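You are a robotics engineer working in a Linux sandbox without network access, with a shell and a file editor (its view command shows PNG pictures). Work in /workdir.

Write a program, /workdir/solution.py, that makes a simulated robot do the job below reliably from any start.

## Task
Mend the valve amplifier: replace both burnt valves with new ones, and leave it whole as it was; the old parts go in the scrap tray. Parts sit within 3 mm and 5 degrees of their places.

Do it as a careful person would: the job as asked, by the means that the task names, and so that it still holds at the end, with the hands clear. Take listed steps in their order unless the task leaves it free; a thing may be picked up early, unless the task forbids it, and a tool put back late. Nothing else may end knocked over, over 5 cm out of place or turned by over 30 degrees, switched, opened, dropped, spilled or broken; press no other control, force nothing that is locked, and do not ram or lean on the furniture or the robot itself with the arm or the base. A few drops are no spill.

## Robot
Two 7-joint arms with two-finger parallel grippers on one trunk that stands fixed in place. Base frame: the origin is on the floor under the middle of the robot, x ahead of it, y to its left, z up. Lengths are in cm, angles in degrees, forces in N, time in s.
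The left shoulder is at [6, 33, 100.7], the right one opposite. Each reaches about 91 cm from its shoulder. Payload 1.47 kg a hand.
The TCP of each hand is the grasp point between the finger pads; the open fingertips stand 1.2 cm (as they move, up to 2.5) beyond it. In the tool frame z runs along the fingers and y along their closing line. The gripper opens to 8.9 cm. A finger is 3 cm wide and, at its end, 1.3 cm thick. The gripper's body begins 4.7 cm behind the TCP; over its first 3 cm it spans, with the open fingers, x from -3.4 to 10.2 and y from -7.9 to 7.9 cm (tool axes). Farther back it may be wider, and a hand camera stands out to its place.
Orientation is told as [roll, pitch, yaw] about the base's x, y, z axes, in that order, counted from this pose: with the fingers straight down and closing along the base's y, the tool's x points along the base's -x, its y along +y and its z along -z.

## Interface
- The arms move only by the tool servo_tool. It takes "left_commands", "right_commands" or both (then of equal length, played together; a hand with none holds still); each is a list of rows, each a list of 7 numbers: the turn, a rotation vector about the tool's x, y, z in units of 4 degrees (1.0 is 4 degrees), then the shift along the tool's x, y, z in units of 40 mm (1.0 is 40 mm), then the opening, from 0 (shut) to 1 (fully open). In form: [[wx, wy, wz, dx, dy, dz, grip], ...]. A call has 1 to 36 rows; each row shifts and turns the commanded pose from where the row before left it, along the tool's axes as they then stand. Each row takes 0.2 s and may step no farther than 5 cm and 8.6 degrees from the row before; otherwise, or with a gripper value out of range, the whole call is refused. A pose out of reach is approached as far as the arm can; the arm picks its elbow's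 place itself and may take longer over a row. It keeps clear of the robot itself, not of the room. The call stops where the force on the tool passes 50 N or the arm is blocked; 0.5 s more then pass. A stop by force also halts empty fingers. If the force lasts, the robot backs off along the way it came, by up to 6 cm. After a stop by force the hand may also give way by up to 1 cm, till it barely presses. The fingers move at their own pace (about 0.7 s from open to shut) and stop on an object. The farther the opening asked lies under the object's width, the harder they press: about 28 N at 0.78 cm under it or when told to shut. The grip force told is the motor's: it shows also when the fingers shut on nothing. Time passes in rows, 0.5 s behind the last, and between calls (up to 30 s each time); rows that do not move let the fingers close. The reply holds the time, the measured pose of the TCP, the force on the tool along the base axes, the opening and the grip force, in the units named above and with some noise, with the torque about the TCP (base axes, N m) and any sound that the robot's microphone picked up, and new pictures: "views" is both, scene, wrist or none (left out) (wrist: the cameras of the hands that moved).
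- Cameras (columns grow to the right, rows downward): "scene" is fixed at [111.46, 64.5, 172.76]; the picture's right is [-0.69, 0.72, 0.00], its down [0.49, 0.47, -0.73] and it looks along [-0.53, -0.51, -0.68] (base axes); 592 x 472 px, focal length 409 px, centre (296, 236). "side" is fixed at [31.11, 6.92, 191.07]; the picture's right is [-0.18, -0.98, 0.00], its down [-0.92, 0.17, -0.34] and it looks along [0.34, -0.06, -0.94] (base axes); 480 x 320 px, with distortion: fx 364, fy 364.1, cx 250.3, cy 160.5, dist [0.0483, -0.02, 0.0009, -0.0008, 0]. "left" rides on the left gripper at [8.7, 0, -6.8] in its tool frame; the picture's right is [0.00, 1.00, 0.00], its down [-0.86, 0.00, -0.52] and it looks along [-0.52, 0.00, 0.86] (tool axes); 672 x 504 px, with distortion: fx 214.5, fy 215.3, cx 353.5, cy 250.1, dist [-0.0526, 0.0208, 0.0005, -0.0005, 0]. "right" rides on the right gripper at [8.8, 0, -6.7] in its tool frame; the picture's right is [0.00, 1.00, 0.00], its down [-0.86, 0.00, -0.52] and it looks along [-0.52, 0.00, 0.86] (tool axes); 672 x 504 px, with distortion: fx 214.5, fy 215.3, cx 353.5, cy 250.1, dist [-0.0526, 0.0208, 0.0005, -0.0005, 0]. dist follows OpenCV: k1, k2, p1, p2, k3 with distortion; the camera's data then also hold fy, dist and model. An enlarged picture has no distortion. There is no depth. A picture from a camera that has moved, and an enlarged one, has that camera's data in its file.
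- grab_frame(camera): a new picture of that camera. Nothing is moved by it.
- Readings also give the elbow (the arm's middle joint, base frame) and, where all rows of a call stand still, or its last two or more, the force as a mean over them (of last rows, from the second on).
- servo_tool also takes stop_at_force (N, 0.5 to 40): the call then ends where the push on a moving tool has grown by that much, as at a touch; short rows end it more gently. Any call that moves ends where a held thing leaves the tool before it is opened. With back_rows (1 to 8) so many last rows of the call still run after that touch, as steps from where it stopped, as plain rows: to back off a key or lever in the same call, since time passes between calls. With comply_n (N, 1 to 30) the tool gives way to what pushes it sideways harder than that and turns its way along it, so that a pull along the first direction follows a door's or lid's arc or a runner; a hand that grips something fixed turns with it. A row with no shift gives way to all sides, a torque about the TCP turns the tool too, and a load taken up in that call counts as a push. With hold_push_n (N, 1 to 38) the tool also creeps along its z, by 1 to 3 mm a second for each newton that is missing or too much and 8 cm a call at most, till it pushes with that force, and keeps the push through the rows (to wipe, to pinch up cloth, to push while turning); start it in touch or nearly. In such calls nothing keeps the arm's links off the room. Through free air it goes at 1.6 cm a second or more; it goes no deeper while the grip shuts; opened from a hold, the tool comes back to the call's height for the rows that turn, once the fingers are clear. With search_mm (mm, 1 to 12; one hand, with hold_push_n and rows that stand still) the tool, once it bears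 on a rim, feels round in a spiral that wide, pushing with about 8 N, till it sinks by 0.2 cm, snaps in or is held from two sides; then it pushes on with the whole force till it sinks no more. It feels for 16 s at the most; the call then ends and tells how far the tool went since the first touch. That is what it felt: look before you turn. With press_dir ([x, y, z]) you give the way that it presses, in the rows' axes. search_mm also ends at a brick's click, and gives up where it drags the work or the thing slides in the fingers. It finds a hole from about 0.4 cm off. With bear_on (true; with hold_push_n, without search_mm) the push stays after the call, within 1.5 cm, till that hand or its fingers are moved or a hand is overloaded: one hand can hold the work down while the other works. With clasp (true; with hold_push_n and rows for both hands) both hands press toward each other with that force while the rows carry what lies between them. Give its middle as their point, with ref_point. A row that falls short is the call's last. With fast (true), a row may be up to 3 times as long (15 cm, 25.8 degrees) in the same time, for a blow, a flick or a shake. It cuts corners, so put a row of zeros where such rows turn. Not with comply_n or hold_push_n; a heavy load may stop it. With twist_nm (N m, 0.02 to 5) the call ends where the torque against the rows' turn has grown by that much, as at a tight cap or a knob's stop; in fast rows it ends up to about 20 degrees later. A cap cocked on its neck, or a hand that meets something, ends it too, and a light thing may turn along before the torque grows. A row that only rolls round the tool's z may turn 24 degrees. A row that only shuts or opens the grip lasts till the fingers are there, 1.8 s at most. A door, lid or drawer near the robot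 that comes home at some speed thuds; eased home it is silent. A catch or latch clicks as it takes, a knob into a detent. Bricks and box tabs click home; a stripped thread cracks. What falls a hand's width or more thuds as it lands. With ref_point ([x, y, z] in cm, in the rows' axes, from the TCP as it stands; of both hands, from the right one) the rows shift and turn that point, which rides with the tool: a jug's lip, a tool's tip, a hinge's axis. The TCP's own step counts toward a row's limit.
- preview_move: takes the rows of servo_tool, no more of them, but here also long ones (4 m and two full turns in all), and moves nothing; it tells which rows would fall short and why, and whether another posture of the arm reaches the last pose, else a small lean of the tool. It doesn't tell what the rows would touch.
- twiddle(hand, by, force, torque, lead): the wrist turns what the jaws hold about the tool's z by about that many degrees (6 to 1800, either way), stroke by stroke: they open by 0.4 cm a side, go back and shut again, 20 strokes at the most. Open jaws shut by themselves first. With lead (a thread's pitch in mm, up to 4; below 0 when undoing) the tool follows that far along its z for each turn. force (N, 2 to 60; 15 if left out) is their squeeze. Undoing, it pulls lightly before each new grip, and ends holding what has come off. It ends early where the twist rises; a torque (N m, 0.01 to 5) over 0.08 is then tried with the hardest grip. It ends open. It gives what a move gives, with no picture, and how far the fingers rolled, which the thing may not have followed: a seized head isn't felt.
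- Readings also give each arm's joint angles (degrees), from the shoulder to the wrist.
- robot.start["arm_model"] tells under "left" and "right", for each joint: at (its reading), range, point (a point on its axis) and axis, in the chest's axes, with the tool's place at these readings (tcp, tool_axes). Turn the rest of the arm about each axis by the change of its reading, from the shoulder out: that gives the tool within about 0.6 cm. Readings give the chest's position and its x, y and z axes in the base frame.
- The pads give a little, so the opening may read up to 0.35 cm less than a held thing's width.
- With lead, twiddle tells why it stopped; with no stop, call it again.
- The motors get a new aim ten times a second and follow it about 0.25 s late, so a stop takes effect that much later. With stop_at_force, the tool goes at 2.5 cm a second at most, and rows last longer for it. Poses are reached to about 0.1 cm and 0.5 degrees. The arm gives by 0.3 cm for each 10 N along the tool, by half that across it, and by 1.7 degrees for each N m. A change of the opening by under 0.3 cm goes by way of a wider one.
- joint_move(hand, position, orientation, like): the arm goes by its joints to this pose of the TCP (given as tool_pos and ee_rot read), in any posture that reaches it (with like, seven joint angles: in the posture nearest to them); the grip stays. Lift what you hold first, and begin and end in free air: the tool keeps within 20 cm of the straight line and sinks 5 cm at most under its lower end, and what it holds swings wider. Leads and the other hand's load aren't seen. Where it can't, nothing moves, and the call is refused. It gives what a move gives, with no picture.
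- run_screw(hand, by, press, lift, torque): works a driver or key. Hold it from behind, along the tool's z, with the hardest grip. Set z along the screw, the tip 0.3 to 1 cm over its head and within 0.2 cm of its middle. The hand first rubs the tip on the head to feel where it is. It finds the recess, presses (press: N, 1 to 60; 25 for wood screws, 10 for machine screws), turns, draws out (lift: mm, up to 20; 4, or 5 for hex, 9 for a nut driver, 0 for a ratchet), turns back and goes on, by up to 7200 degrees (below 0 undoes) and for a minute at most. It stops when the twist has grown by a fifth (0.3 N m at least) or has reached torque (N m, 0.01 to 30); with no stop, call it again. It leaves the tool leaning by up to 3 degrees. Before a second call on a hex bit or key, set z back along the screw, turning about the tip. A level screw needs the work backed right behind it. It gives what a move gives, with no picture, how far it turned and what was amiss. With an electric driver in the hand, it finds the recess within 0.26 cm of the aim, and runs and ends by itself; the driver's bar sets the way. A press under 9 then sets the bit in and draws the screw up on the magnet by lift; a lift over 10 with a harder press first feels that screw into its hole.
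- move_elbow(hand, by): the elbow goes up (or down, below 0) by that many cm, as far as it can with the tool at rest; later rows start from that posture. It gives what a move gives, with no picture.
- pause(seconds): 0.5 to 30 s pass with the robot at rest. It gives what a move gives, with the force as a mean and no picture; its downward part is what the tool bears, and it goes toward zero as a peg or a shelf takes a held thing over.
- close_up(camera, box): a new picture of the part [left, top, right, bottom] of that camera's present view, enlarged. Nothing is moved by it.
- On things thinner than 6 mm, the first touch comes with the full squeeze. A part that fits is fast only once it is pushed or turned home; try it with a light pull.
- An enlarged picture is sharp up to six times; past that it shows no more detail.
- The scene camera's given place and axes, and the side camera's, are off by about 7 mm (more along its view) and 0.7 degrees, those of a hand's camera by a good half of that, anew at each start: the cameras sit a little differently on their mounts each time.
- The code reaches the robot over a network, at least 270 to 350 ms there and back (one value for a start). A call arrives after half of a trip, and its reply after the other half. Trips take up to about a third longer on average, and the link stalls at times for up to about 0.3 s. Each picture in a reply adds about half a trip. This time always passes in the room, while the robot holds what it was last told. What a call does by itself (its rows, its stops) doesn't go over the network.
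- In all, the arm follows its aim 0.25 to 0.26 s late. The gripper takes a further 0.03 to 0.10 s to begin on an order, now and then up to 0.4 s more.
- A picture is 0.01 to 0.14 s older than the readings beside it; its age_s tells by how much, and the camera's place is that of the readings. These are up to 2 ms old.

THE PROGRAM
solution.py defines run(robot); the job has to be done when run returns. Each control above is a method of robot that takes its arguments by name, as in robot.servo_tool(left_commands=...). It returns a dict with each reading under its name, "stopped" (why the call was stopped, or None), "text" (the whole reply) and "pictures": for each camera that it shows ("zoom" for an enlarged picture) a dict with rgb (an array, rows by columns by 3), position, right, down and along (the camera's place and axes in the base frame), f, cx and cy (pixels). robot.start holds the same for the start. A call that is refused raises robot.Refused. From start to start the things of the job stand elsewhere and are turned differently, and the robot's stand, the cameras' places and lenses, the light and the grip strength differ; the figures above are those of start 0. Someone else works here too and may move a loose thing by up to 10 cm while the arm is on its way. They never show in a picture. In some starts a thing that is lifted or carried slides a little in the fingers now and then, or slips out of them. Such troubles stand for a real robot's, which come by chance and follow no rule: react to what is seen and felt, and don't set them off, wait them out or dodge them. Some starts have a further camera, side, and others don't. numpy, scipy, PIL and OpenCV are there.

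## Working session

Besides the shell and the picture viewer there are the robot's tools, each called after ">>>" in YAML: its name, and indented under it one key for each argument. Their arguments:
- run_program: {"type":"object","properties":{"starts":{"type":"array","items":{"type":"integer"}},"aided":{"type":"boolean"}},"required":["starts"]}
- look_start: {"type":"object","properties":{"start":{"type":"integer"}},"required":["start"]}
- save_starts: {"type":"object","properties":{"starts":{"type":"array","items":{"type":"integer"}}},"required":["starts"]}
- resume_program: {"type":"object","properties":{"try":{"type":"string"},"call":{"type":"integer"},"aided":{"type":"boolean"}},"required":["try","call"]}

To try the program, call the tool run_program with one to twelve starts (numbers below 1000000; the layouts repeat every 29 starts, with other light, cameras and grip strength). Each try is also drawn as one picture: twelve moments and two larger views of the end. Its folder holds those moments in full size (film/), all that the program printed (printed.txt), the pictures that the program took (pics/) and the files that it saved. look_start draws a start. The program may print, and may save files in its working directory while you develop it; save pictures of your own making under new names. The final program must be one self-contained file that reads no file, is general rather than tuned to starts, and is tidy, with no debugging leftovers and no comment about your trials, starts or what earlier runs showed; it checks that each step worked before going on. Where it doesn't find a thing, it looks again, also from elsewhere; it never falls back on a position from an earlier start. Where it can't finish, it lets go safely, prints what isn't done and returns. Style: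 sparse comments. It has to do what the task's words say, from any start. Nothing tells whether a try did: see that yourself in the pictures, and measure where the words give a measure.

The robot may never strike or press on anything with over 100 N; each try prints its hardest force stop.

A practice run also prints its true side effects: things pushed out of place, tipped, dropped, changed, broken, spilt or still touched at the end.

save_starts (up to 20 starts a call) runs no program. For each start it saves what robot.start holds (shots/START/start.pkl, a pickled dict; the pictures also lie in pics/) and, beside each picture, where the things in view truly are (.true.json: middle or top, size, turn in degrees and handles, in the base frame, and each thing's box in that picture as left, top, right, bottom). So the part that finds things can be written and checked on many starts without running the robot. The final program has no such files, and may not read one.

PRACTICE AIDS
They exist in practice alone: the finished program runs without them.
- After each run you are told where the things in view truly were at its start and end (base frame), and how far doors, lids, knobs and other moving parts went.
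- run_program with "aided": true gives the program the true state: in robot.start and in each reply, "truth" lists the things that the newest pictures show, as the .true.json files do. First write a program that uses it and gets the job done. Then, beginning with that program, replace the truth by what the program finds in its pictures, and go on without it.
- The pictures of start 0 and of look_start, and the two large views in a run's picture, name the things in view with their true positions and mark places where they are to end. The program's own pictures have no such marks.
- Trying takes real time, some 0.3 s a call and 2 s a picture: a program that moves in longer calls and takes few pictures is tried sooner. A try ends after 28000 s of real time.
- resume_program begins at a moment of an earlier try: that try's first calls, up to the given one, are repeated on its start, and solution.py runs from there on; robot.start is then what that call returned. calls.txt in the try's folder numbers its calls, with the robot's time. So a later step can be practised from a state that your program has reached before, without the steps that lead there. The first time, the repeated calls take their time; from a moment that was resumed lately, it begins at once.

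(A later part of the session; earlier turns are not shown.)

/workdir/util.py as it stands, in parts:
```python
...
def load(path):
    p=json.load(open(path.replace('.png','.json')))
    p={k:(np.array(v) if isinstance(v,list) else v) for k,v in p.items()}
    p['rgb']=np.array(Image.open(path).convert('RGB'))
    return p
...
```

>>> run_program:
  starts: [1001,1004,1007,1010,1013,1015,1018,1020,1023,1026,1031,1034]

```text
start 1001: the program ran to its end; ended at 341 s after 214 calls; force stops 0; side effects: none; picture: runs/030_start1001/film.png
truly, at the start (base frame, cm): valve cage middle [51.6, -2.0, 86.2], turned -90.0 degrees; small valve middle [51.6, 6.1, 83.0], turned -90.0 degrees; small valve middle [51.6, 1.4, 83.0], turned -90.0 degrees; power valve middle [40.6, 21.7, 79.5], turned 157.0 degrees; power valve middle [55.7, 18.4, 79.5], turned -101.0 degrees; burnt valve middle [51.6, -4.0, 83.9], turned -90.0 degrees; burnt valve middle [51.6, -9.5, 83.9], turned -90.0 degrees; scrap tray top [53.0, -26.5, 75.4], turned -90.0 degrees; valve amplifier treble knob middle [46.5, -8.2, 77.6], turned to 150.0 degrees (shut 0.0, open 300.0); valve amplifier bass knob middle [46.5, -4.1, 77.6], turned to 150.0 degrees (shut 0.0, open 300.0); valve amplifier gain knob middle [46.5, 0.1, 77.6], turned to 150.0 degrees (shut 0.0, open 300.0); valve amplifier middle [54.8, -2.0, 80.8], turned -90.0 degrees; scrap tray middle [53.0, -26.5, 76.5], turned -90.0 degrees; valve holder middle [45.8, 25.0, 76.3], turned -91.0 degrees
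truly, at the end (base frame, cm): valve cage middle [51.6, -2.1, 86.2], turned -90.0 degrees; small valve middle [51.6, 6.1, 83.0], turned -90.0 degrees; small valve middle [51.6, 1.4, 83.0], turned -90.0 degrees; power valve middle [51.6, -4.0, 83.9], turned 112.0 degrees; power valve middle [51.6, -9.5, 83.9], turned -116.0 degrees; burnt valve middle [56.1, -23.6, 79.9], turned -135.0 degrees; burnt valve middle [50.5, -29.0, 79.9], turned -135.0 degrees; scrap tray top [53.0, -26.5, 75.4], turned -90.0 degrees; valve holder middle [45.8, 25.0, 76.3], turned -91.0 degrees
truly, parts that move: valve amplifier treble knob turns from 0 (shut) to 300 (open) degrees: 150 at the start, 150 to 150 on the way, 150 at the end; valve amplifier bass knob turns from 0 (shut) to 300 (open) degrees: 150 at the start, 150 to 150 on the way, 150 at the end; valve amplifier gain knob turns from 0 (shut) to 300 (open) degrees: 150 at the start, 150 to 150 on the way, 150 at the end; channel two fader slides from 0 (shut) to 56 (open) mm: -0 at the start, -0 to -0 on the way, -0 at the end; channel one fader slides from 0 (shut) to 56 (open) mm: 4 at the start, 4 to 4 on the way, 4 at the end; channel four fader slides from 0 (shut) to 56 (open) mm: -0 at the start, -0 to -0 on the way, -0 at the end; main fader slides from 0 (shut) to 56 (open) mm: 40 at the start, 40 to 40 on the way, 40 at the end; channel three fader slides from 0 (shut) to 56 (open) mm: 28 at the start, 28 to 28 on the way, 28 at the end
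The amplifier is mended.

start 1004: the program ran to its end; ended at 348 s after 216 calls; force stops 0; side effects: none; picture: runs/030_start1004/film.png
truly, at the start (base frame, cm): valve cage middle [46.6, -7.0, 86.2], turned -90.0 degrees; small valve middle [46.6, 1.1, 83.0], turned -90.0 degrees; small valve middle [46.6, -3.6, 83.0], turned -90.0 degrees; power valve middle [53.1, 18.9, 79.5], turned 57.0 degrees; power valve middle [48.3, 30.3, 79.5], turned -33.0 degrees; burnt valve middle [46.6, -9.0, 83.9], turned -90.0 degrees; burnt valve middle [46.6, -14.5, 83.9], turned -90.0 degrees; scrap tray top [48.0, -31.5, 75.4], turned -90.0 degrees; valve holder middle [44.0, 18.0, 76.3], turned -90.0 degrees; valve amplifier treble knob middle [41.5, -13.2, 77.6], turned to 150.0 degrees (shut 0.0, open 300.0); valve amplifier bass knob middle [41.5, -9.1, 77.6], turned to 150.0 degrees (shut 0.0, open 300.0); valve amplifier gain knob middle [41.5, -4.9, 77.6], turned to 150.0 degrees (shut 0.0, open 300.0); valve amplifier middle [49.8, -7.0, 80.8], turned -90.0 degrees; scrap tray middle [48.0, -31.5, 76.5], turned -90.0 degrees; straight instrument plug middle [64.0, 23.3, 75.6], turned 0.0 degrees
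truly, at the end (base frame, cm): valve cage middle [46.7, -7.1, 86.2], turned -90.0 degrees; small valve middle [46.6, -3.6, 83.0], turned -90.0 degrees; power valve middle [46.6, -14.5, 83.9], turned 57.0 degrees; power valve middle [46.6, -9.0, 83.9], turned -93.0 degrees; burnt valve middle [51.2, -28.4, 79.9], turned -135.0 degrees; burnt valve middle [45.5, -34.0, 79.9], turned -151.0 degrees; scrap tray top [48.0, -31.5, 75.4], turned -90.0 degrees; scrap tray middle [48.0, -31.5, 76.5], turned -90.0 degrees
truly, parts that move: valve amplifier treble knob turns from 0 (shut) to 300 (open) degrees: 150 at the start, 150 to 150 on the way, 150 at the end; valve amplifier bass knob turns from 0 (shut) to 300 (open) degrees: 150 at the start, 150 to 150 on the way, 150 at the end; valve amplifier gain knob turns from 0 (shut) to 300 (open) degrees: 150 at the start, 150 to 150 on the way, 150 at the end; amplifier treble knob turns from 0 (shut) to 300 (open) degrees: 150 at the start, 150 to 150 on the way, 150 at the end; amplifier bass knob turns from 0 (shut) to 300 (open) degrees: 150 at the start, 150 to 150 on the way, 150 at the end; channel four fader slides from 0 (shut) to 56 (open) mm: -0 at the start, -0 to -0 on the way, -0 at the end; main fader slides from 0 (shut) to 56 (open) mm: 40 at the start, 40 to 40 on the way, 40 at the end; channel three fader slides from 0 (shut) to 56 (open) mm: 28 at the start, 28 to 28 on the way, 28 at the end
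The amplifier is mended.

start 1007: the program ran to its end; ended at 333 s after 213 calls; force stops 0; side effects: none; picture: runs/030_start1007/film.png
truly, at the start (base frame, cm): valve cage middle [56.6, -2.0, 86.2], turned -90.0 degrees; small valve middle [56.6, 6.1, 83.0], turned -90.0 degrees; small valve middle [56.6, 1.4, 83.0], turned -90.0 degrees; power valve middle [64.4, 26.2, 79.5], turned -156.0 degrees; power valve middle [47.0, 1.9, 79.5], turned -133.0 degrees; burnt valve middle [56.6, -4.0, 83.9], turned -90.0 degrees; burnt valve middle [56.6, -9.5, 83.9], turned -90.0 degrees; scrap tray top [58.0, -26.5, 75.4], turned -90.0 degrees; valve amplifier treble knob middle [51.5, -8.2, 77.6], turned to 150.0 degrees (shut 0.0, open 300.0); scrap tray middle [58.0, -26.5, 76.5], turned -90.0 degrees; valve amplifier bass knob middle [51.5, -4.1, 77.6], turned to 150.0 degrees (shut 0.0, open 300.0); valve amplifier gain knob middle [51.5, 0.1, 77.6], turned to 150.0 degrees (shut 0.0, open 300.0); valve amplifier middle [59.8, -2.0, 80.8], turned -90.0 degrees; valve holder middle [59.1, 27.4, 76.3], turned -123.0 degrees
truly, at the end (base frame, cm): valve cage middle [56.6, -2.1, 86.2], turned -90.0 degrees; small valve middle [56.6, 6.1, 83.0], turned -90.0 degrees; small valve middle [56.6, 1.4, 83.0], turned -90.0 degrees; power valve middle [56.6, -4.0, 83.9], turned 145.0 degrees; power valve middle [56.6, -9.5, 83.9], turned -133.0 degrees; burnt valve middle [61.2, -23.5, 79.9], turned -135.0 degrees; burnt valve middle [55.4, -29.1, 79.9], turned -108.0 degrees; scrap tray top [58.0, -26.5, 75.4], turned -90.0 degrees
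truly, parts that move: valve amplifier treble knob turns from 0 (shut) to 300 (open) degrees: 150 at the start, 150 to 150 on the way, 150 at the end; valve amplifier bass knob turns from 0 (shut) to 300 (open) degrees: 150 at the start, 150 to 150 on the way, 150 at the end; valve amplifier gain knob turns from 0 (shut) to 300 (open) degrees: 150 at the start, 150 to 150 on the way, 150 at the end; channel four fader slides from 0 (shut) to 56 (open) mm: -0 at the start, -0 to -0 on the way, -0 at the end; channel three fader slides from 0 (shut) to 56 (open) mm: 28 at the start, 28 to 28 on the way, 28 at the end; channel two fader slides from 0 (shut) to 56 (open) mm: -0 at the start, -0 to -0 on the way, -0 at the end; channel one fader slides from 0 (shut) to 56 (open) mm: 4 at the start, 4 to 4 on the way, 4 at the end; main fader slides from 0 (shut) to 56 (open) mm: 40 at the start, 40 to 40 on the way, 40 at the end
The amplifier is mended.

start 1010: the program ran to its end; ended at 358 s after 221 calls; force stops 0; side effects: none; picture: runs/030_start1010/film.png
truly, at the start (base frame, cm): valve cage middle [51.6, -2.0, 86.2], turned -90.0 degrees; small valve middle [51.6, 6.1, 83.0], turned -90.0 degrees; small valve middle [51.6, 1.4, 83.0], turned -90.0 degrees; power valve middle [60.2, 20.3, 79.5], turned -142.0 degrees; power valve middle [48.9, 40.9, 76.6], turned -11.0 degrees; burnt valve middle [51.6, -4.0, 83.9], turned -90.0 degrees; burnt valve middle [51.6, -9.5, 83.9], turned -90.0 degrees; scrap tray top [53.0, -26.5, 75.4], turned -90.0 degrees; valve amplifier treble knob middle [46.5, -8.2, 77.6], turned to 150.0 degrees (shut 0.0, open 300.0); valve amplifier bass knob middle [46.5, -4.1, 77.6], turned to 150.0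 degrees (shut 0.0, open 300.0); scrap tray middle [53.0, -26.5, 76.5], turned -90.0 degrees; valve amplifier gain knob middle [46.5, 0.1, 77.6], turned to 150.0 degrees (shut 0.0, open 300.0); valve amplifier middle [54.8, -2.0, 80.8], turned -90.0 degrees; valve holder middle [50.4, 28.1, 76.3], turned -100.0 degrees
truly, at the end (base frame, cm): valve cage middle [51.6, -2.0, 86.2], turned -90.0 degrees; small valve middle [51.6, 6.1, 83.0], turned -90.0 degrees; small valve middle [51.6, 1.4, 83.0], turned -90.0 degrees; power valve middle [51.6, -9.5, 83.9], turned -157.0 degrees; power valve middle [51.6, -4.0, 83.9], turned -48.0 degrees; burnt valve middle [56.0, -23.4, 79.9], turned -135.0 degrees; burnt valve middle [50.4, -29.0, 79.9], turned -135.0 degrees; scrap tray top [53.0, -26.5, 75.4], turned -90.0 degrees
truly, parts that move: valve amplifier treble knob turns from 0 (shut) to 300 (open) degrees: 150 at the start, 150 to 150 on the way, 150 at the end; valve amplifier bass knob turns from 0 (shut) to 300 (open) degrees: 150 at the start, 150 to 150 on the way, 150 at the end; valve amplifier gain knob turns from 0 (shut) to 300 (open) degrees: 150 at the start, 150 to 150 on the way, 150 at the end; channel four fader slides from 0 (shut) to 56 (open) mm: -0 at the start, -0 to -0 on the way, -0 at the end; main fader slides from 0 (shut) to 56 (open) mm: 40 at the start, 40 to 40 on the way, 40 at the end; channel three fader slides from 0 (shut) to 56 (open) mm: 28 at the start, 28 to 28 on the way, 28 at the end; channel two fader slides from 0 (shut) to 56 (open) mm: -0 at the start, -0 to -0 on the way, -0 at the end; channel one fader slides from 0 (shut) to 56 (open) mm: 4 at the start, 4 to 4 on the way, 4 at the end
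The amplifier is mended.

start 1013: the program ran to its end; ended at 348 s after 217 calls; force stops 0; side effects: none; picture: runs/030_start1013/film.png
truly, at the start (base frame, cm): valve cage middle [61.6, -2.0, 86.2], turned -90.0 degrees; small valve middle [61.6, 6.1, 83.0], turned -90.0 degrees; small valve middle [61.6, 1.4, 83.0], turned -90.0 degrees; power valve middle [52.9, 31.9, 79.5], turned 117.0 degrees; power valve middle [57.2, 15.1, 76.6], turned 94.0 degrees; burnt valve middle [61.6, -4.0, 83.9], turned -90.0 degrees; burnt valve middle [61.6, -9.5, 83.9], turned -90.0 degrees; scrap tray top [63.0, -26.5, 75.4], turned -90.0 degrees; valve amplifier treble knob middle [56.5, -8.2, 77.6], turned to 150.0 degrees (shut 0.0, open 300.0); valve amplifier bass knob middle [56.5, -4.1, 77.6], turned to 150.0 degrees (shut 0.0, open 300.0); scrap tray middle [63.0, -26.5, 76.5], turned -90.0 degrees; valve amplifier gain knob middle [56.5, 0.1, 77.6], turned to 150.0 degrees (shut 0.0, open 300.0); valve amplifier middle [64.8, -2.0, 80.8], turned -90.0 degrees
truly, at the end (base frame, cm): valve cage middle [61.5, -1.9, 86.2], turned -90.0 degrees; small valve middle [61.6, 6.1, 83.0], turned -90.0 degrees; small valve middle [61.6, 1.4, 83.0], turned -90.0 degrees; power valve middle [61.6, -4.0, 83.9], turned 57.0 degrees; power valve middle [61.6, -9.5, 83.9], turned 35.0 degrees; burnt valve middle [66.1, -23.5, 79.9], turned -135.0 degrees; burnt valve middle [60.5, -29.1, 79.9], turned -135.0 degrees; scrap tray top [63.0, -26.5, 75.4], turned -90.0 degrees
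truly, parts that move: valve amplifier treble knob turns from 0 (shut) to 300 (open) degrees: 150 at the start, 150 to 150 on the way, 150 at the end; valve amplifier bass knob turns from 0 (shut) to 300 (open) degrees: 150 at the start, 150 to 150 on the way, 150 at the end; valve amplifier gain knob turns from 0 (shut) to 300 (open) degrees: 150 at the start, 150 to 150 on the way, 150 at the end; channel four fader slides from 0 (shut) to 56 (open) mm: -0 at the start, -0 to -0 on the way, -0 at the end; main fader slides from 0 (shut) to 56 (open) mm: 40 at the start, 40 to 40 on the way, 40 at the end; channel three fader slides from 0 (shut) to 56 (open) mm: 28 at the start, 28 to 28 on the way, 28 at the end; channel two fader slides from 0 (shut) to 56 (open) mm: -0 at the start, -0 to -0 on the way, -0 at the end; channel one fader slides from 0 (shut) to 56 (open) mm: 4 at the start, 4 to 4 on the way, 4 at the end
The amplifier is mended.

start 1015: the program ran to its end; ended at 361 s after 216 calls; force stops 0; side effects: none; picture: runs/030_start1015/film.png
truly, at the start (base frame, cm): valve cage middle [56.6, -2.0, 86.2], turned -90.0 degrees; small valve middle [56.6, 6.1, 83.0], turned -90.0 degrees; small valve middle [56.6, 1.4, 83.0], turned -90.0 degrees; power valve middle [62.2, 29.2, 79.5], turned 70.0 degrees; power valve middle [65.0, 18.0, 76.6], turned 95.0 degrees; burnt valve middle [56.6, -4.0, 83.9], turned -90.0 degrees; burnt valve middle [56.6, -9.5, 83.9], turned -90.0 degrees; scrap tray top [58.0, -26.5, 75.4], turned -90.0 degrees; valve holder middle [53.4, 24.4, 76.3], turned -75.0 degrees; valve amplifier treble knob middle [51.5, -8.2, 77.6], turned to 150.0 degrees (shut 0.0, open 300.0); valve amplifier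 bass knob middle [51.5, -4.1, 77.6], turned to 150.0 degrees (shut 0.0, open 300.0); valve amplifier gain knob middle [51.5, 0.1, 77.6], turned to 150.0 degrees (shut 0.0, open 300.0); valve amplifier middle [59.8, -2.0, 80.8], turned -90.0 degrees; scrap tray middle [58.0, -26.5, 76.5], turned -90.0 degrees
truly, at the end (base frame, cm): valve cage middle [56.6, -2.0, 86.2], turned -90.0 degrees; small valve middle [56.6, 6.1, 83.0], turned -90.0 degrees; small valve middle [56.6, 1.4, 83.0], turned -90.0 degrees; power valve middle [56.6, -4.0, 83.9], turned 10.0 degrees; power valve middle [56.6, -9.5, 83.9], turned -11.0 degrees; burnt valve middle [61.1, -23.6, 79.9], turned -105.0 degrees; burnt valve middle [55.4, -29.2, 79.9], turned -135.0 degrees; scrap tray top [58.0, -26.5, 75.4], turned -90.0 degrees
truly, parts that move: valve amplifier treble knob turns from 0 (shut) to 300 (open) degrees: 150 at the start, 150 to 150 on the way, 150 at the end; valve amplifier bass knob turns from 0 (shut) to 300 (open) degrees: 150 at the start, 150 to 150 on the way, 150 at the end; valve amplifier gain knob turns from 0 (shut) to 300 (open) degrees: 150 at the start, 150 to 150 on the way, 150 at the end; channel four fader slides from 0 (shut) to 56 (open) mm: -0 at the start, -0 to -0 on the way, -0 at the end; main fader slides from 0 (shut) to 56 (open) mm: 40 at the start, 40 to 40 on the way, 40 at the end; channel three fader slides from 0 (shut) to 56 (open) mm: 28 at the start, 28 to 28 on the way, 28 at the end; channel two fader slides from 0 (shut) to 56 (open) mm: -0 at the start, -0 to -0 on the way, -0 at the end; channel four pan knob turns from 0 (shut) to 300 (open) degrees: 179 at the start, 179 to 179 on the way, 179 at the end
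The amplifier is mended.

start 1018: the program ran to its end; ended at 350 s after 212 calls; force stops 0; side effects: none; picture: runs/030_start1018/film.png
truly, at the start (base frame, cm): valve cage middle [41.6, -7.0, 86.2], turned -90.0 degrees; small valve middle [41.6, 1.1, 83.0], turned -90.0 degrees; small valve middle [41.6, -3.6, 83.0], turned -90.0 degrees; power valve middle [48.0, 15.7, 79.5], turned 28.0 degrees; power valve middle [44.8, 25.9, 79.5], turned 161.0 degrees; burnt valve middle [41.6, -9.0, 83.9], turned -90.0 degrees; burnt valve middle [41.6, -14.5, 83.9], turned -90.0 degrees; scrap tray top [43.0, -31.5, 75.4], turned -90.0 degrees; valve holder middle [39.0, 18.0, 76.3], turned -90.0 degrees; valve amplifier treble knob middle [36.5, -13.2, 77.6], turned to 150.0 degrees (shut 0.0, open 300.0); scrap tray middle [43.0, -31.5, 76.5], turned -90.0 degrees; straight instrument plug middle [59.0, 23.3, 75.6], turned 0.0 degrees; valve amplifier bass knob middle [36.5, -9.1, 77.6], turned to 150.0 degrees (shut 0.0, open 300.0); valve amplifier middle [44.8, -7.0, 80.8], turned -90.0 degrees; valve amplifier gain knob middle [36.5, -4.9, 77.6], turned to 150.0 degrees (shut 0.0, open 300.0); straight instrument plug middle [75.5, 19.3, 75.6], turned 0.0 degrees
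truly, at the end (base frame, cm): valve cage middle [41.6, -7.1, 86.2], turned -90.0 degrees; small valve middle [41.6, 1.1, 83.0], turned -90.0 degrees; small valve middle [41.6, -3.6, 83.0], turned -90.0 degrees; power valve middle [41.6, -14.5, 83.9], turned 13.0 degrees; power valve middle [41.6, -9.0, 83.9], turned 115.0 degrees; burnt valve middle [46.1, -28.4, 79.9], turned -135.0 degrees; burnt valve middle [40.5, -33.9, 79.9], turned -108.0 degrees; scrap tray top [43.0, -31.5, 75.4], turned -90.0 degrees; scrap tray middle [43.0, -31.5, 76.5], turned -90.0 degrees
truly, parts that move: valve amplifier treble knob turns from 0 (shut) to 300 (open) degrees: 150 at the start, 150 to 150 on the way, 150 at the end; valve amplifier bass knob turns from 0 (shut) to 300 (open) degrees: 150 at the start, 150 to 150 on the way, 150 at the end; valve amplifier gain knob turns from 0 (shut) to 300 (open) degrees: 150 at the start, 150 to 150 on the way, 150 at the end; amplifier treble knob turns from 0 (shut) to 300 (open) degrees: 150 at the start, 150 to 150 on the way, 150 at the end; amplifier bass knob turns from 0 (shut) to 300 (open) degrees: 150 at the start, 150 to 150 on the way, 150 at the end; amplifier power button slides from 0 (shut) to 2 (open) mm: -0 at the start, -0 to -0 on the way, -0 at the end; channel four fader slides from 0 (shut) to 56 (open) mm: -0 at the start, -0 to -0 on the way, -0 at the end; channel three fader slides from 0 (shut) to 56 (open) mm: 28 at the start, 28 to 28 on the way, 28 at the end
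The amplifier is mended.

start 1020: the program ran to its end; ended at 371 s after 244 calls; force stops 0; side effects: none; picture: runs/030_start1020/film.png
truly, at the start (base frame, cm): valve cage middle [51.6, -2.0, 86.2], turned -90.0 degrees; small valve middle [51.6, 6.1, 83.0], turned -90.0 degrees; small valve middle [51.6, 1.4, 83.0], turned -90.0 degrees; power valve middle [55.1, 31.6, 79.5], turned 144.0 degrees; power valve middle [43.8, 9.9, 79.5], turned 64.0 degrees; burnt valve middle [51.6, -4.0, 83.9], turned -90.0 degrees; burnt valve middle [51.6, -9.5, 83.9], turned -90.0 degrees; scrap tray top [53.0, -26.5, 75.4], turned -90.0 degrees; valve amplifier treble knob middle [46.5, -8.2, 77.6], turned to 150.0 degrees (shut 0.0, open 300.0); scrap tray middle [53.0, -26.5, 76.5], turned -90.0 degrees; valve amplifier bass knob middle [46.5, -4.1, 77.6], turned to 150.0 degrees (shut 0.0, open 300.0); valve amplifier gain knob middle [46.5, 0.1, 77.6], turned to 150.0 degrees (shut 0.0, open 300.0); valve amplifier middle [54.8, -2.0, 80.8], turned -90.0 degrees; valve holder middle [49.0, 23.0, 76.3], turned -90.0 degrees
truly, at the end (base frame, cm): valve cage middle [51.6, -2.0, 86.2], turned -90.0 degrees; small valve middle [51.6, 6.1, 83.0], turned -90.0 degrees; small valve middle [51.6, 1.4, 83.0], turned -90.0 degrees; power valve middle [51.6, -4.0, 83.9], turned 84.0 degrees; power valve middle [51.6, -9.5, 83.9], turned 34.0 degrees; burnt valve middle [56.2, -23.5, 79.9], turned -105.0 degrees; burnt valve middle [50.5, -29.1, 79.9], turned -140.0 degrees; scrap tray top [53.0, -26.5, 75.4], turned -90.0 degrees
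truly, parts that move: valve amplifier treble knob turns from 0 (shut) to 300 (open) degrees: 150 at the start, 150 to 150 on the way, 150 at the end; valve amplifier bass knob turns from 0 (shut) to 300 (open) degrees: 150 at the start, 150 to 150 on the way, 150 at the end; valve amplifier gain knob turns from 0 (shut) to 300 (open) degrees: 150 at the start, 150 to 150 on the way, 150 at the end; channel four fader slides from 0 (shut) to 56 (open) mm: -0 at the start, -0 to -0 on the way, -0 at the end; main fader slides from 0 (shut) to 56 (open) mm: 40 at the start, 40 to 40 on the way, 40 at the end; channel three fader slides from 0 (shut) to 56 (open) mm: 28 at the start, 28 to 28 on the way, 28 at the end; channel two fader slides from 0 (shut) to 56 (open) mm: -0 at the start, -0 to -0 on the way, -0 at the end; channel one fader slides from 0 (shut) to 56 (open) mm: 4 at the start, 4 to 4 on the way, 4 at the end
putting the cage back: the cage slipped out of the fingers
The amplifier is mended.

start 1023: the program ran to its end; ended at 389 s after 258 calls; force stops 0; side effects: none; picture: runs/030_start1023/film.png
truly, at the start (base frame, cm): valve cage middle [51.6, -2.0, 86.2], turned -90.0 degrees; small valve middle [51.6, 6.1, 83.0], turned -90.0 degrees; small valve middle [51.6, 1.4, 83.0], turned -90.0 degrees; power valve middle [42.0, 17.0, 79.5], turned 67.0 degrees; power valve middle [56.4, 21.6, 79.5], turned -134.0 degrees; burnt valve middle [51.6, -4.0, 83.9], turned -90.0 degrees; burnt valve middle [51.6, -9.5, 83.9], turned -90.0 degrees; scrap tray top [53.0, -26.5, 75.4], turned -90.0 degrees; valve amplifier treble knob middle [46.5, -8.2, 77.6], turned to 150.0 degrees (shut 0.0, open 300.0); valve amplifier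 bass knob middle [46.5, -4.1, 77.6], turned to 150.0 degrees (shut 0.0, open 300.0); valve amplifier gain knob middle [46.5, 0.1, 77.6], turned to 150.0 degrees (shut 0.0, open 300.0); valve amplifier middle [54.8, -2.0, 80.8], turned -90.0 degrees; valve holder middle [50.2, 26.6, 76.3], turned -80.0 degrees; scrap tray middle [53.0, -26.5, 76.5], turned -90.0 degrees
truly, at the end (base frame, cm): valve cage middle [51.5, -2.1, 86.2], turned -90.0 degrees; small valve middle [51.6, 6.1, 83.0], turned -90.0 degrees; small valve middle [51.6, 1.4, 83.0], turned -90.0 degrees; power valve middle [51.6, -9.5, 83.9], turned 68.0 degrees; power valve middle [51.6, -4.0, 83.9], turned -179.0 degrees; burnt valve middle [55.9, -23.7, 79.9], turned -138.0 degrees; burnt valve middle [50.4, -29.2, 79.9], turned -105.0 degrees; scrap tray top [53.0, -26.5, 75.4], turned -90.0 degrees
truly, parts that move: valve amplifier treble knob turns from 0 (shut) to 300 (open) degrees: 150 at the start, 150 to 150 on the way, 150 at the end; valve amplifier bass knob turns from 0 (shut) to 300 (open) degrees: 150 at the start, 150 to 150 on the way, 150 at the end; valve amplifier gain knob turns from 0 (shut) to 300 (open) degrees: 150 at the start, 150 to 150 on the way, 150 at the end; channel four fader slides from 0 (shut) to 56 (open) mm: -0 at the start, -0 to -0 on the way, -0 at the end; main fader slides from 0 (shut) to 56 (open) mm: 40 at the start, 40 to 40 on the way, 40 at the end; channel three fader slides from 0 (shut) to 56 (open) mm: 28 at the start, 28 to 28 on the way, 28 at the end; channel two fader slides from 0 (shut) to 56 (open) mm: -0 at the start, -0 to -0 on the way, -0 at the end; channel one fader slides from 0 (shut) to 56 (open) mm: 4 at the start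, 4 to 4 on the way, 4 at the end
taking the cage off: the cage slipped out of the fingers
taking the cage off: the cage slipped out of the fingers
The amplifier is mended.

start 1026: the program ran to its end; ended at 327 s after 213 calls; force stops 0; side effects: none; picture: runs/030_start1026/film.png
truly, at the start (base frame, cm): valve cage middle [56.6, -2.0, 86.2], turned -90.0 degrees; small valve middle [56.6, 6.1, 83.0], turned -90.0 degrees; small valve middle [56.6, 1.4, 83.0], turned -90.0 degrees; power valve middle [47.1, 22.0, 79.5], turned -45.0 degrees; power valve middle [60.8, 25.5, 79.5], turned 120.0 degrees; burnt valve middle [56.6, -4.0, 83.9], turned -90.0 degrees; burnt valve middle [56.6, -9.5, 83.9], turned -90.0 degrees; scrap tray top [58.0, -26.5, 75.4], turned -90.0 degrees; valve amplifier treble knob middle [51.5, -8.2, 77.6], turned to 150.0 degrees (shut 0.0, open 300.0); valve amplifier bass knob middle [51.5, -4.1, 77.6], turned to 150.0 degrees (shut 0.0, open 300.0); valve amplifier gain knob middle [51.5, 0.1, 77.6], turned to 150.0 degrees (shut 0.0, open 300.0); valve amplifier middle [59.8, -2.0, 80.8], turned -90.0 degrees; scrap tray middle [58.0, -26.5, 76.5], turned -90.0 degrees; valve holder middle [52.4, 21.1, 76.3], turned -95.0 degrees
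truly, at the end (base frame, cm): valve cage middle [56.6, -2.1, 86.2], turned -90.0 degrees; small valve middle [56.6, 6.1, 83.0], turned -90.0 degrees; small valve middle [56.6, 1.4, 83.0], turned -90.0 degrees; power valve middle [56.6, -9.5, 83.9], turned -61.0 degrees; power valve middle [56.6, -4.0, 83.9], turned 74.0 degrees; burnt valve middle [61.1, -23.7, 79.9], turned -135.0 degrees; burnt valve middle [55.4, -29.3, 79.9], turned -135.0 degrees; scrap tray top [58.0, -26.5, 75.4], turned -90.0 degrees
truly, parts that move: valve amplifier treble knob turns from 0 (shut) to 300 (open) degrees: 150 at the start, 150 to 150 on the way, 150 at the end; valve amplifier bass knob turns from 0 (shut) to 300 (open) degrees: 150 at the start, 150 to 150 on the way, 150 at the end; valve amplifier gain knob turns from 0 (shut) to 300 (open) degrees: 150 at the start, 150 to 150 on the way, 150 at the end; channel four fader slides from 0 (shut) to 56 (open) mm: -0 at the start, -0 to -0 on the way, -0 at the end; main fader slides from 0 (shut) to 56 (open) mm: 40 at the start, 40 to 40 on the way, 40 at the end; channel two fader slides from 0 (shut) to 56 (open) mm: -0 at the start, -0 to -0 on the way, -0 at the end; channel one fader slides from 0 (shut) to 56 (open) mm: 4 at the start, 4 to 4 on the way, 4 at the end; channel three fader slides from 0 (shut) to 56 (open) mm: 28 at the start, 28 to 28 on the way, 28 at the end
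The amplifier is mended.

start 1031: the program ran to its end; ended at 330 s after 209 calls; force stops 0; side effects: none; picture: runs/030_start1031/film.png
truly, at the start (base frame, cm): valve cage middle [51.6, -2.0, 86.2], turned -90.0 degrees; small valve middle [51.6, 6.1, 83.0], turned -90.0 degrees; small valve middle [51.6, 1.4, 83.0], turned -90.0 degrees; power valve middle [43.1, 10.4, 79.5], turned -144.0 degrees; power valve middle [62.1, 15.9, 79.5], turned 84.0 degrees; burnt valve middle [51.6, -4.0, 83.9], turned -90.0 degrees; burnt valve middle [51.6, -9.5, 83.9], turned -90.0 degrees; scrap tray top [53.0, -26.5, 75.4], turned -90.0 degrees; valve amplifier treble knob middle [46.5, -8.2, 77.6], turned to 150.0 degrees (shut 0.0, open 300.0); valve amplifier bass knob middle [46.5, -4.1, 77.6], turned to 150.0 degrees (shut 0.0, open 300.0); valve amplifier gain knob middle [46.5, 0.1, 77.6], turned to 150.0 degrees (shut 0.0, open 300.0); valve amplifier middle [54.8, -2.0, 80.8], turned -90.0 degrees; scrap tray middle [53.0, -26.5, 76.5], turned -90.0 degrees; valve holder middle [54.9, 22.0, 76.3], turned -74.0 degrees
truly, at the end (base frame, cm): valve cage middle [51.6, -2.1, 86.2], turned -90.0 degrees; small valve middle [51.6, 6.1, 83.0], turned -90.0 degrees; small valve middle [51.6, 1.4, 83.0], turned -90.0 degrees; power valve middle [51.6, -9.5, 83.9], turned -143.0 degrees; power valve middle [51.6, -4.0, 83.9], turned 99.0 degrees; burnt valve middle [56.0, -23.5, 79.9], turned -139.0 degrees; burnt valve middle [50.1, -29.1, 79.9], turned -105.0 degrees; scrap tray top [53.0, -26.5, 75.4], turned -90.0 degrees
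truly, parts that move: valve amplifier treble knob turns from 0 (shut) to 300 (open) degrees: 150 at the start, 150 to 150 on the way, 150 at the end; valve amplifier bass knob turns from 0 (shut) to 300 (open) degrees: 150 at the start, 150 to 150 on the way, 150 at the end; valve amplifier gain knob turns from 0 (shut) to 300 (open) degrees: 150 at the start, 150 to 150 on the way, 150 at the end; channel four fader slides from 0 (shut) to 56 (open) mm: -0 at the start, -0 to -0 on the way, -0 at the end; main fader slides from 0 (shut) to 56 (open) mm: 40 at the start, 40 to 40 on the way, 40 at the end; channel three fader slides from 0 (shut) to 56 (open) mm: 28 at the start, 28 to 28 on the way, 28 at the end; channel two fader slides from 0 (shut) to 56 (open) mm: -0 at the start, -0 to -0 on the way, -0 at the end; channel one fader slides from 0 (shut) to 56 (open) mm: 4 at the start, 4 to 4 on the way, 4 at the end
The amplifier is mended.

start 1034: the program ran to its end; ended at 339 s after 211 calls; force stops 0; side effects: none; picture: runs/030_start1034/film.png
truly, at the start (base frame, cm): valve cage middle [46.6, -2.0, 86.2], turned -90.0 degrees; small valve middle [46.6, 6.1, 83.0], turned -90.0 degrees; small valve middle [46.6, 1.4, 83.0], turned -90.0 degrees; power valve middle [37.1, 11.8, 79.5], turned -116.0 degrees; power valve middle [56.9, 30.5, 79.5], turned -118.0 degrees; burnt valve middle [46.6, -4.0, 83.9], turned -90.0 degrees; burnt valve middle [46.6, -9.5, 83.9], turned -90.0 degrees; scrap tray top [48.0, -26.5, 75.4], turned -90.0 degrees; valve amplifier treble knob middle [41.5, -8.2, 77.6], turned to 150.0 degrees (shut 0.0, open 300.0); valve amplifier bass knob middle [41.5, -4.1, 77.6], turned to 150.0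 degrees (shut 0.0, open 300.0); valve amplifier middle [49.8, -2.0, 80.8], turned -90.0 degrees; scrap tray middle [48.0, -26.5, 76.5], turned -90.0 degrees; valve amplifier gain knob middle [41.5, 0.1, 77.6], turned to 150.0 degrees (shut 0.0, open 300.0); valve holder middle [51.6, 22.9, 76.3], turned -93.0 degrees; instrument cord middle [72.5, -2.6, 75.3]
truly, at the end (base frame, cm): valve cage middle [46.6, -2.1, 86.2], turned -90.0 degrees; small valve middle [46.6, 6.1, 83.0], turned -90.0 degrees; small valve middle [46.6, 1.4, 83.0], turned -90.0 degrees; power valve middle [46.6, -9.5, 83.9], turned -131.0 degrees; power valve middle [46.6, -4.0, 83.9], turned -178.0 degrees; burnt valve middle [51.1, -23.4, 79.9], turned -90.0 degrees; burnt valve middle [45.5, -29.0, 79.9], turned -105.0 degrees; scrap tray top [48.0, -26.5, 75.4], turned -90.0 degrees
truly, parts that move: valve amplifier treble knob turns from 0 (shut) to 300 (open) degrees: 150 at the start, 150 to 150 on the way, 150 at the end; valve amplifier bass knob turns from 0 (shut) to 300 (open) degrees: 150 at the start, 150 to 150 on the way, 150 at the end; valve amplifier gain knob turns from 0 (shut) to 300 (open) degrees: 150 at the start, 150 to 150 on the way, 150 at the end; channel four fader slides from 0 (shut) to 56 (open) mm: -0 at the start, -0 to -0 on the way, -0 at the end; main fader slides from 0 (shut) to 56 (open) mm: 40 at the start, 40 to 40 on the way, 40 at the end; channel three fader slides from 0 (shut) to 56 (open) mm: 28 at the start, 28 to 28 on the way, 28 at the end; channel two fader slides from 0 (shut) to 56 (open) mm: -0 at the start, -0 to -0 on the way, -0 at the end; channel one fader slides from 0 (shut) to 56 (open) mm: 4 at the start, 4 to 4 on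 the way, 4 at the end
The amplifier is mended.
```

```bash
cd /workdir; python3 - <<'EOF'
from PIL import Image
import numpy as np, glob, json
ims=[Image.open(f'runs/030_start{n}/film.png').convert('RGB') for n in (1004,1020,1023)]
W,H=ims[0].size
out=Image.new('RGB',(W,3*400))
for k,im in enumerate(ims): out.paste(im.crop((0,H-400,W,H)),(0,400*k))
out.save('v/ends.png')
f=sorted(glob.glob('shots/0/pics/*scene*.true.json'))[0]
T=json.load(open(f)); T=T if isinstance(T,list) else T.get('things',T)
for t in T:
    if 'goal' in json.dumps(t) or 'power valve' in json.dumps(t): print(json.dumps(t)[:330])
EOF
ls runs/030_start1004/pics | tail -4; ls runs/030_start1004; md5sum solution.py
```

```text
{"name": "power valve", "centre": [62.2, 29.2, 79.5], "size": [3.2, 3.2, 9.0], "yaw": 70.0, "tilt": 0, "foot_top_z": [75.0, 84.0], "box": [323, 319, 336, 344]}
{"name": "power valve", "centre": [65.0, 18.0, 76.6], "size": [3.2, 3.2, 9.0], "yaw": 95.0, "tilt": 92, "foot_top_z": [74.5, 78.6], "box": [278, 309, 305, 333]}
243_zoom.json
243_zoom.png
250_zoom.json
250_zoom.png
calls.txt
film
film.png
pics
printed.txt
solution.py
3200f8d612c253e662a6a518f41206a6  solution.py
```

View /workdir/v/ends.png

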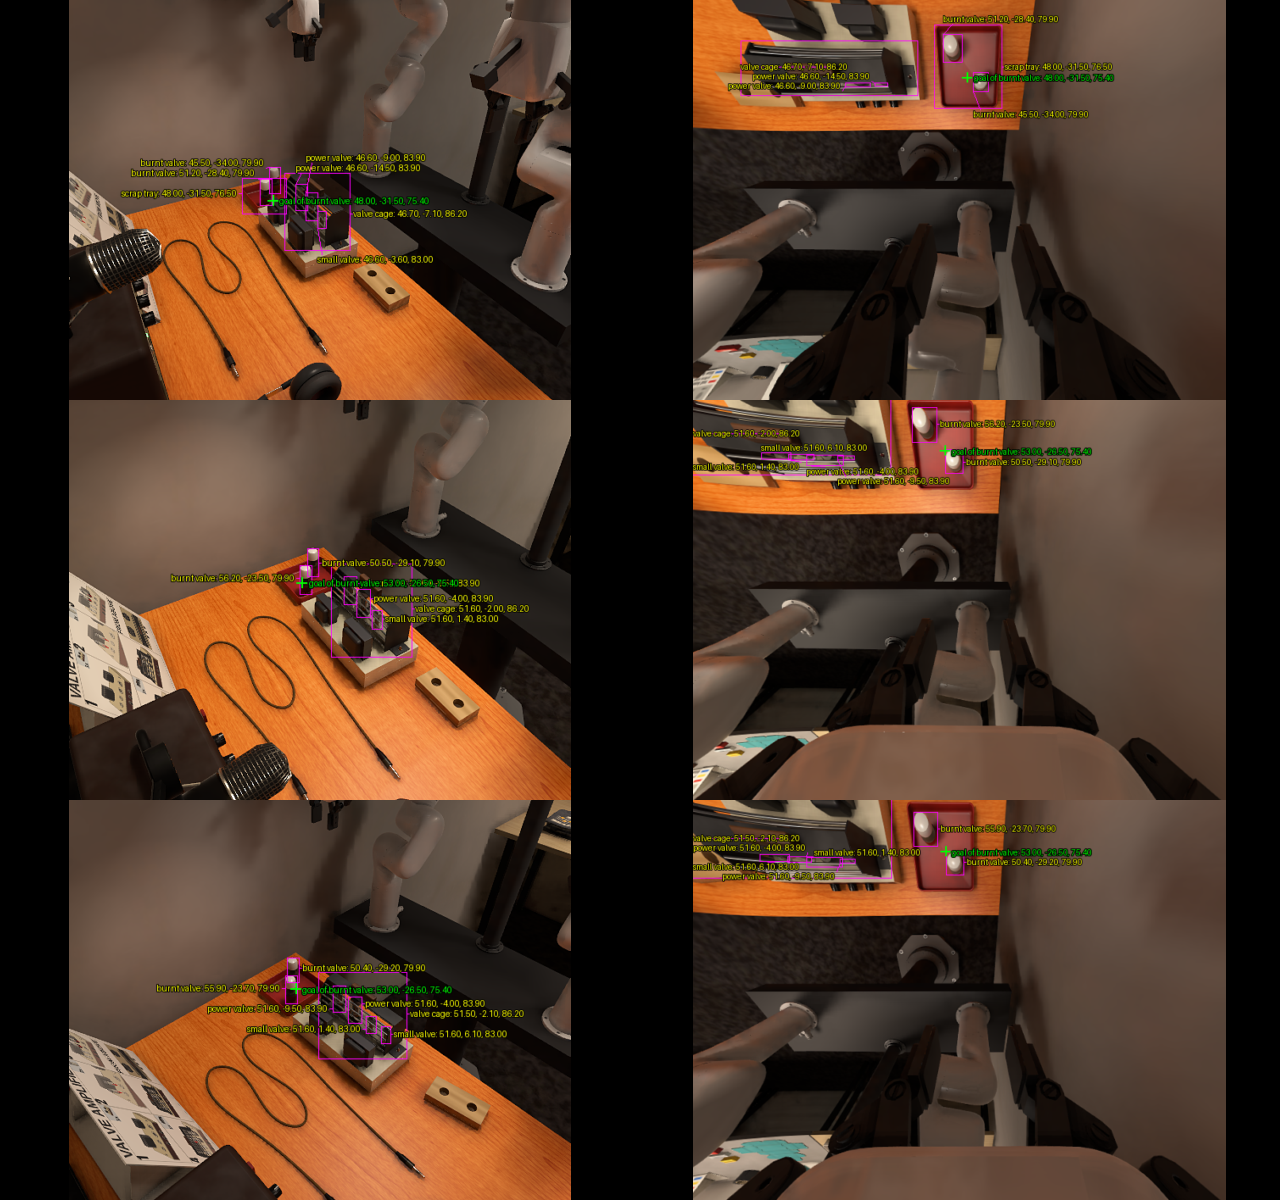

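```bash
cd /workdir; python3 - <<'EOF'
from PIL import Image
import glob
fs=sorted(glob.glob('runs/030_start1004/pics/*.png'),key=lambda f:int(f.split('/')[-1].split('_')[0]))
sel=[f for f in fs if 'left' in f][-3:]+fs[-1:]
print(sel)
ims=[Image.open(f).convert('RGB').resize((560,420)) for f in sel]
out=Image.new('RGB',(1120,840))
for k,im in enumerate(ims): out.paste(im,(560*(k%2),420*(k//2)))
out.save('v/e1004.png')
EOF
```

```text
['runs/030_start1004/pics/203_left.png', 'runs/030_start1004/pics/237_left.png', 'runs/030_start1004/pics/242_left.png', 'runs/030_start1004/pics/250_zoom.png']
```

View /workdir/v/e1004.png

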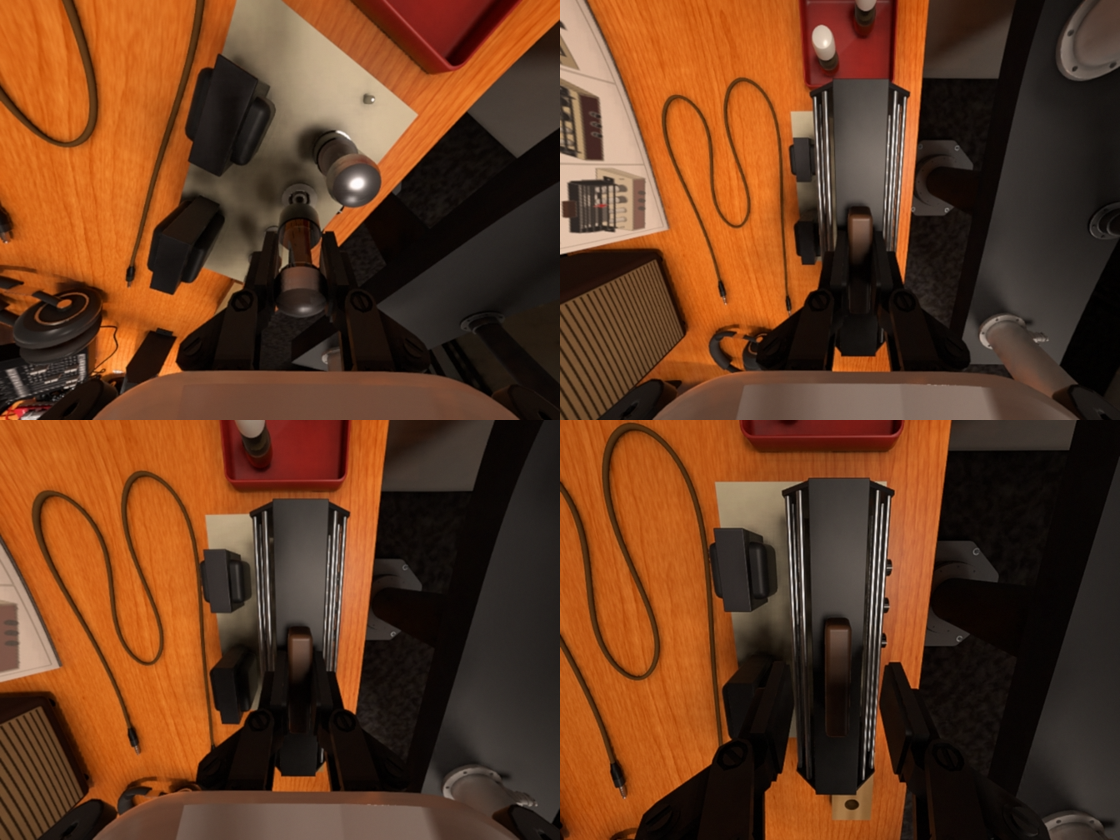

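```bash
cd /workdir; ls runs/030_start1004/film; python3 - <<'EOF'
from PIL import Image
import glob
fs=sorted(glob.glob('runs/030_start1004/film/*.png'))
fs=[f for f in fs if 'scene' in f] or fs
sel=fs[-4:-1]; print(sel)
ims=[Image.open(f).convert('RGB') for f in sel]
W,H=ims[0].size
out=Image.new('RGB',(1350,450))
for k,im in enumerate(ims): out.paste(im.crop((int(.3*W),int(.38*H),int(.3*W)+int(.38*H),int(.76*H))).resize((450,450),Image.LANCZOS),(450*k,0))
out.save('v/f1004.png')
EOF
```

```text
00_0s.png
01_18s.png
02_44s.png
03_63s.png
04_82s.png
05_114s.png
06_137s.png
07_174s.png
08_205s.png
09_245s.png
10_305s.png
11_348s.png
['runs/030_start1004/film/08_205s.png', 'runs/030_start1004/film/09_245s.png', 'runs/030_start1004/film/10_305s.png']
```

View /workdir/v/f1004.png

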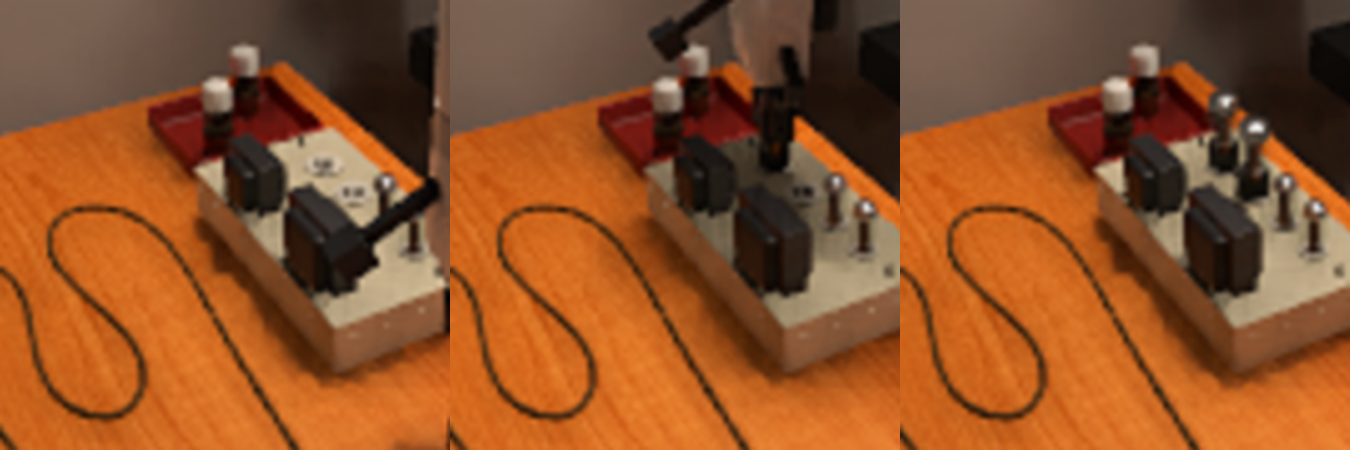

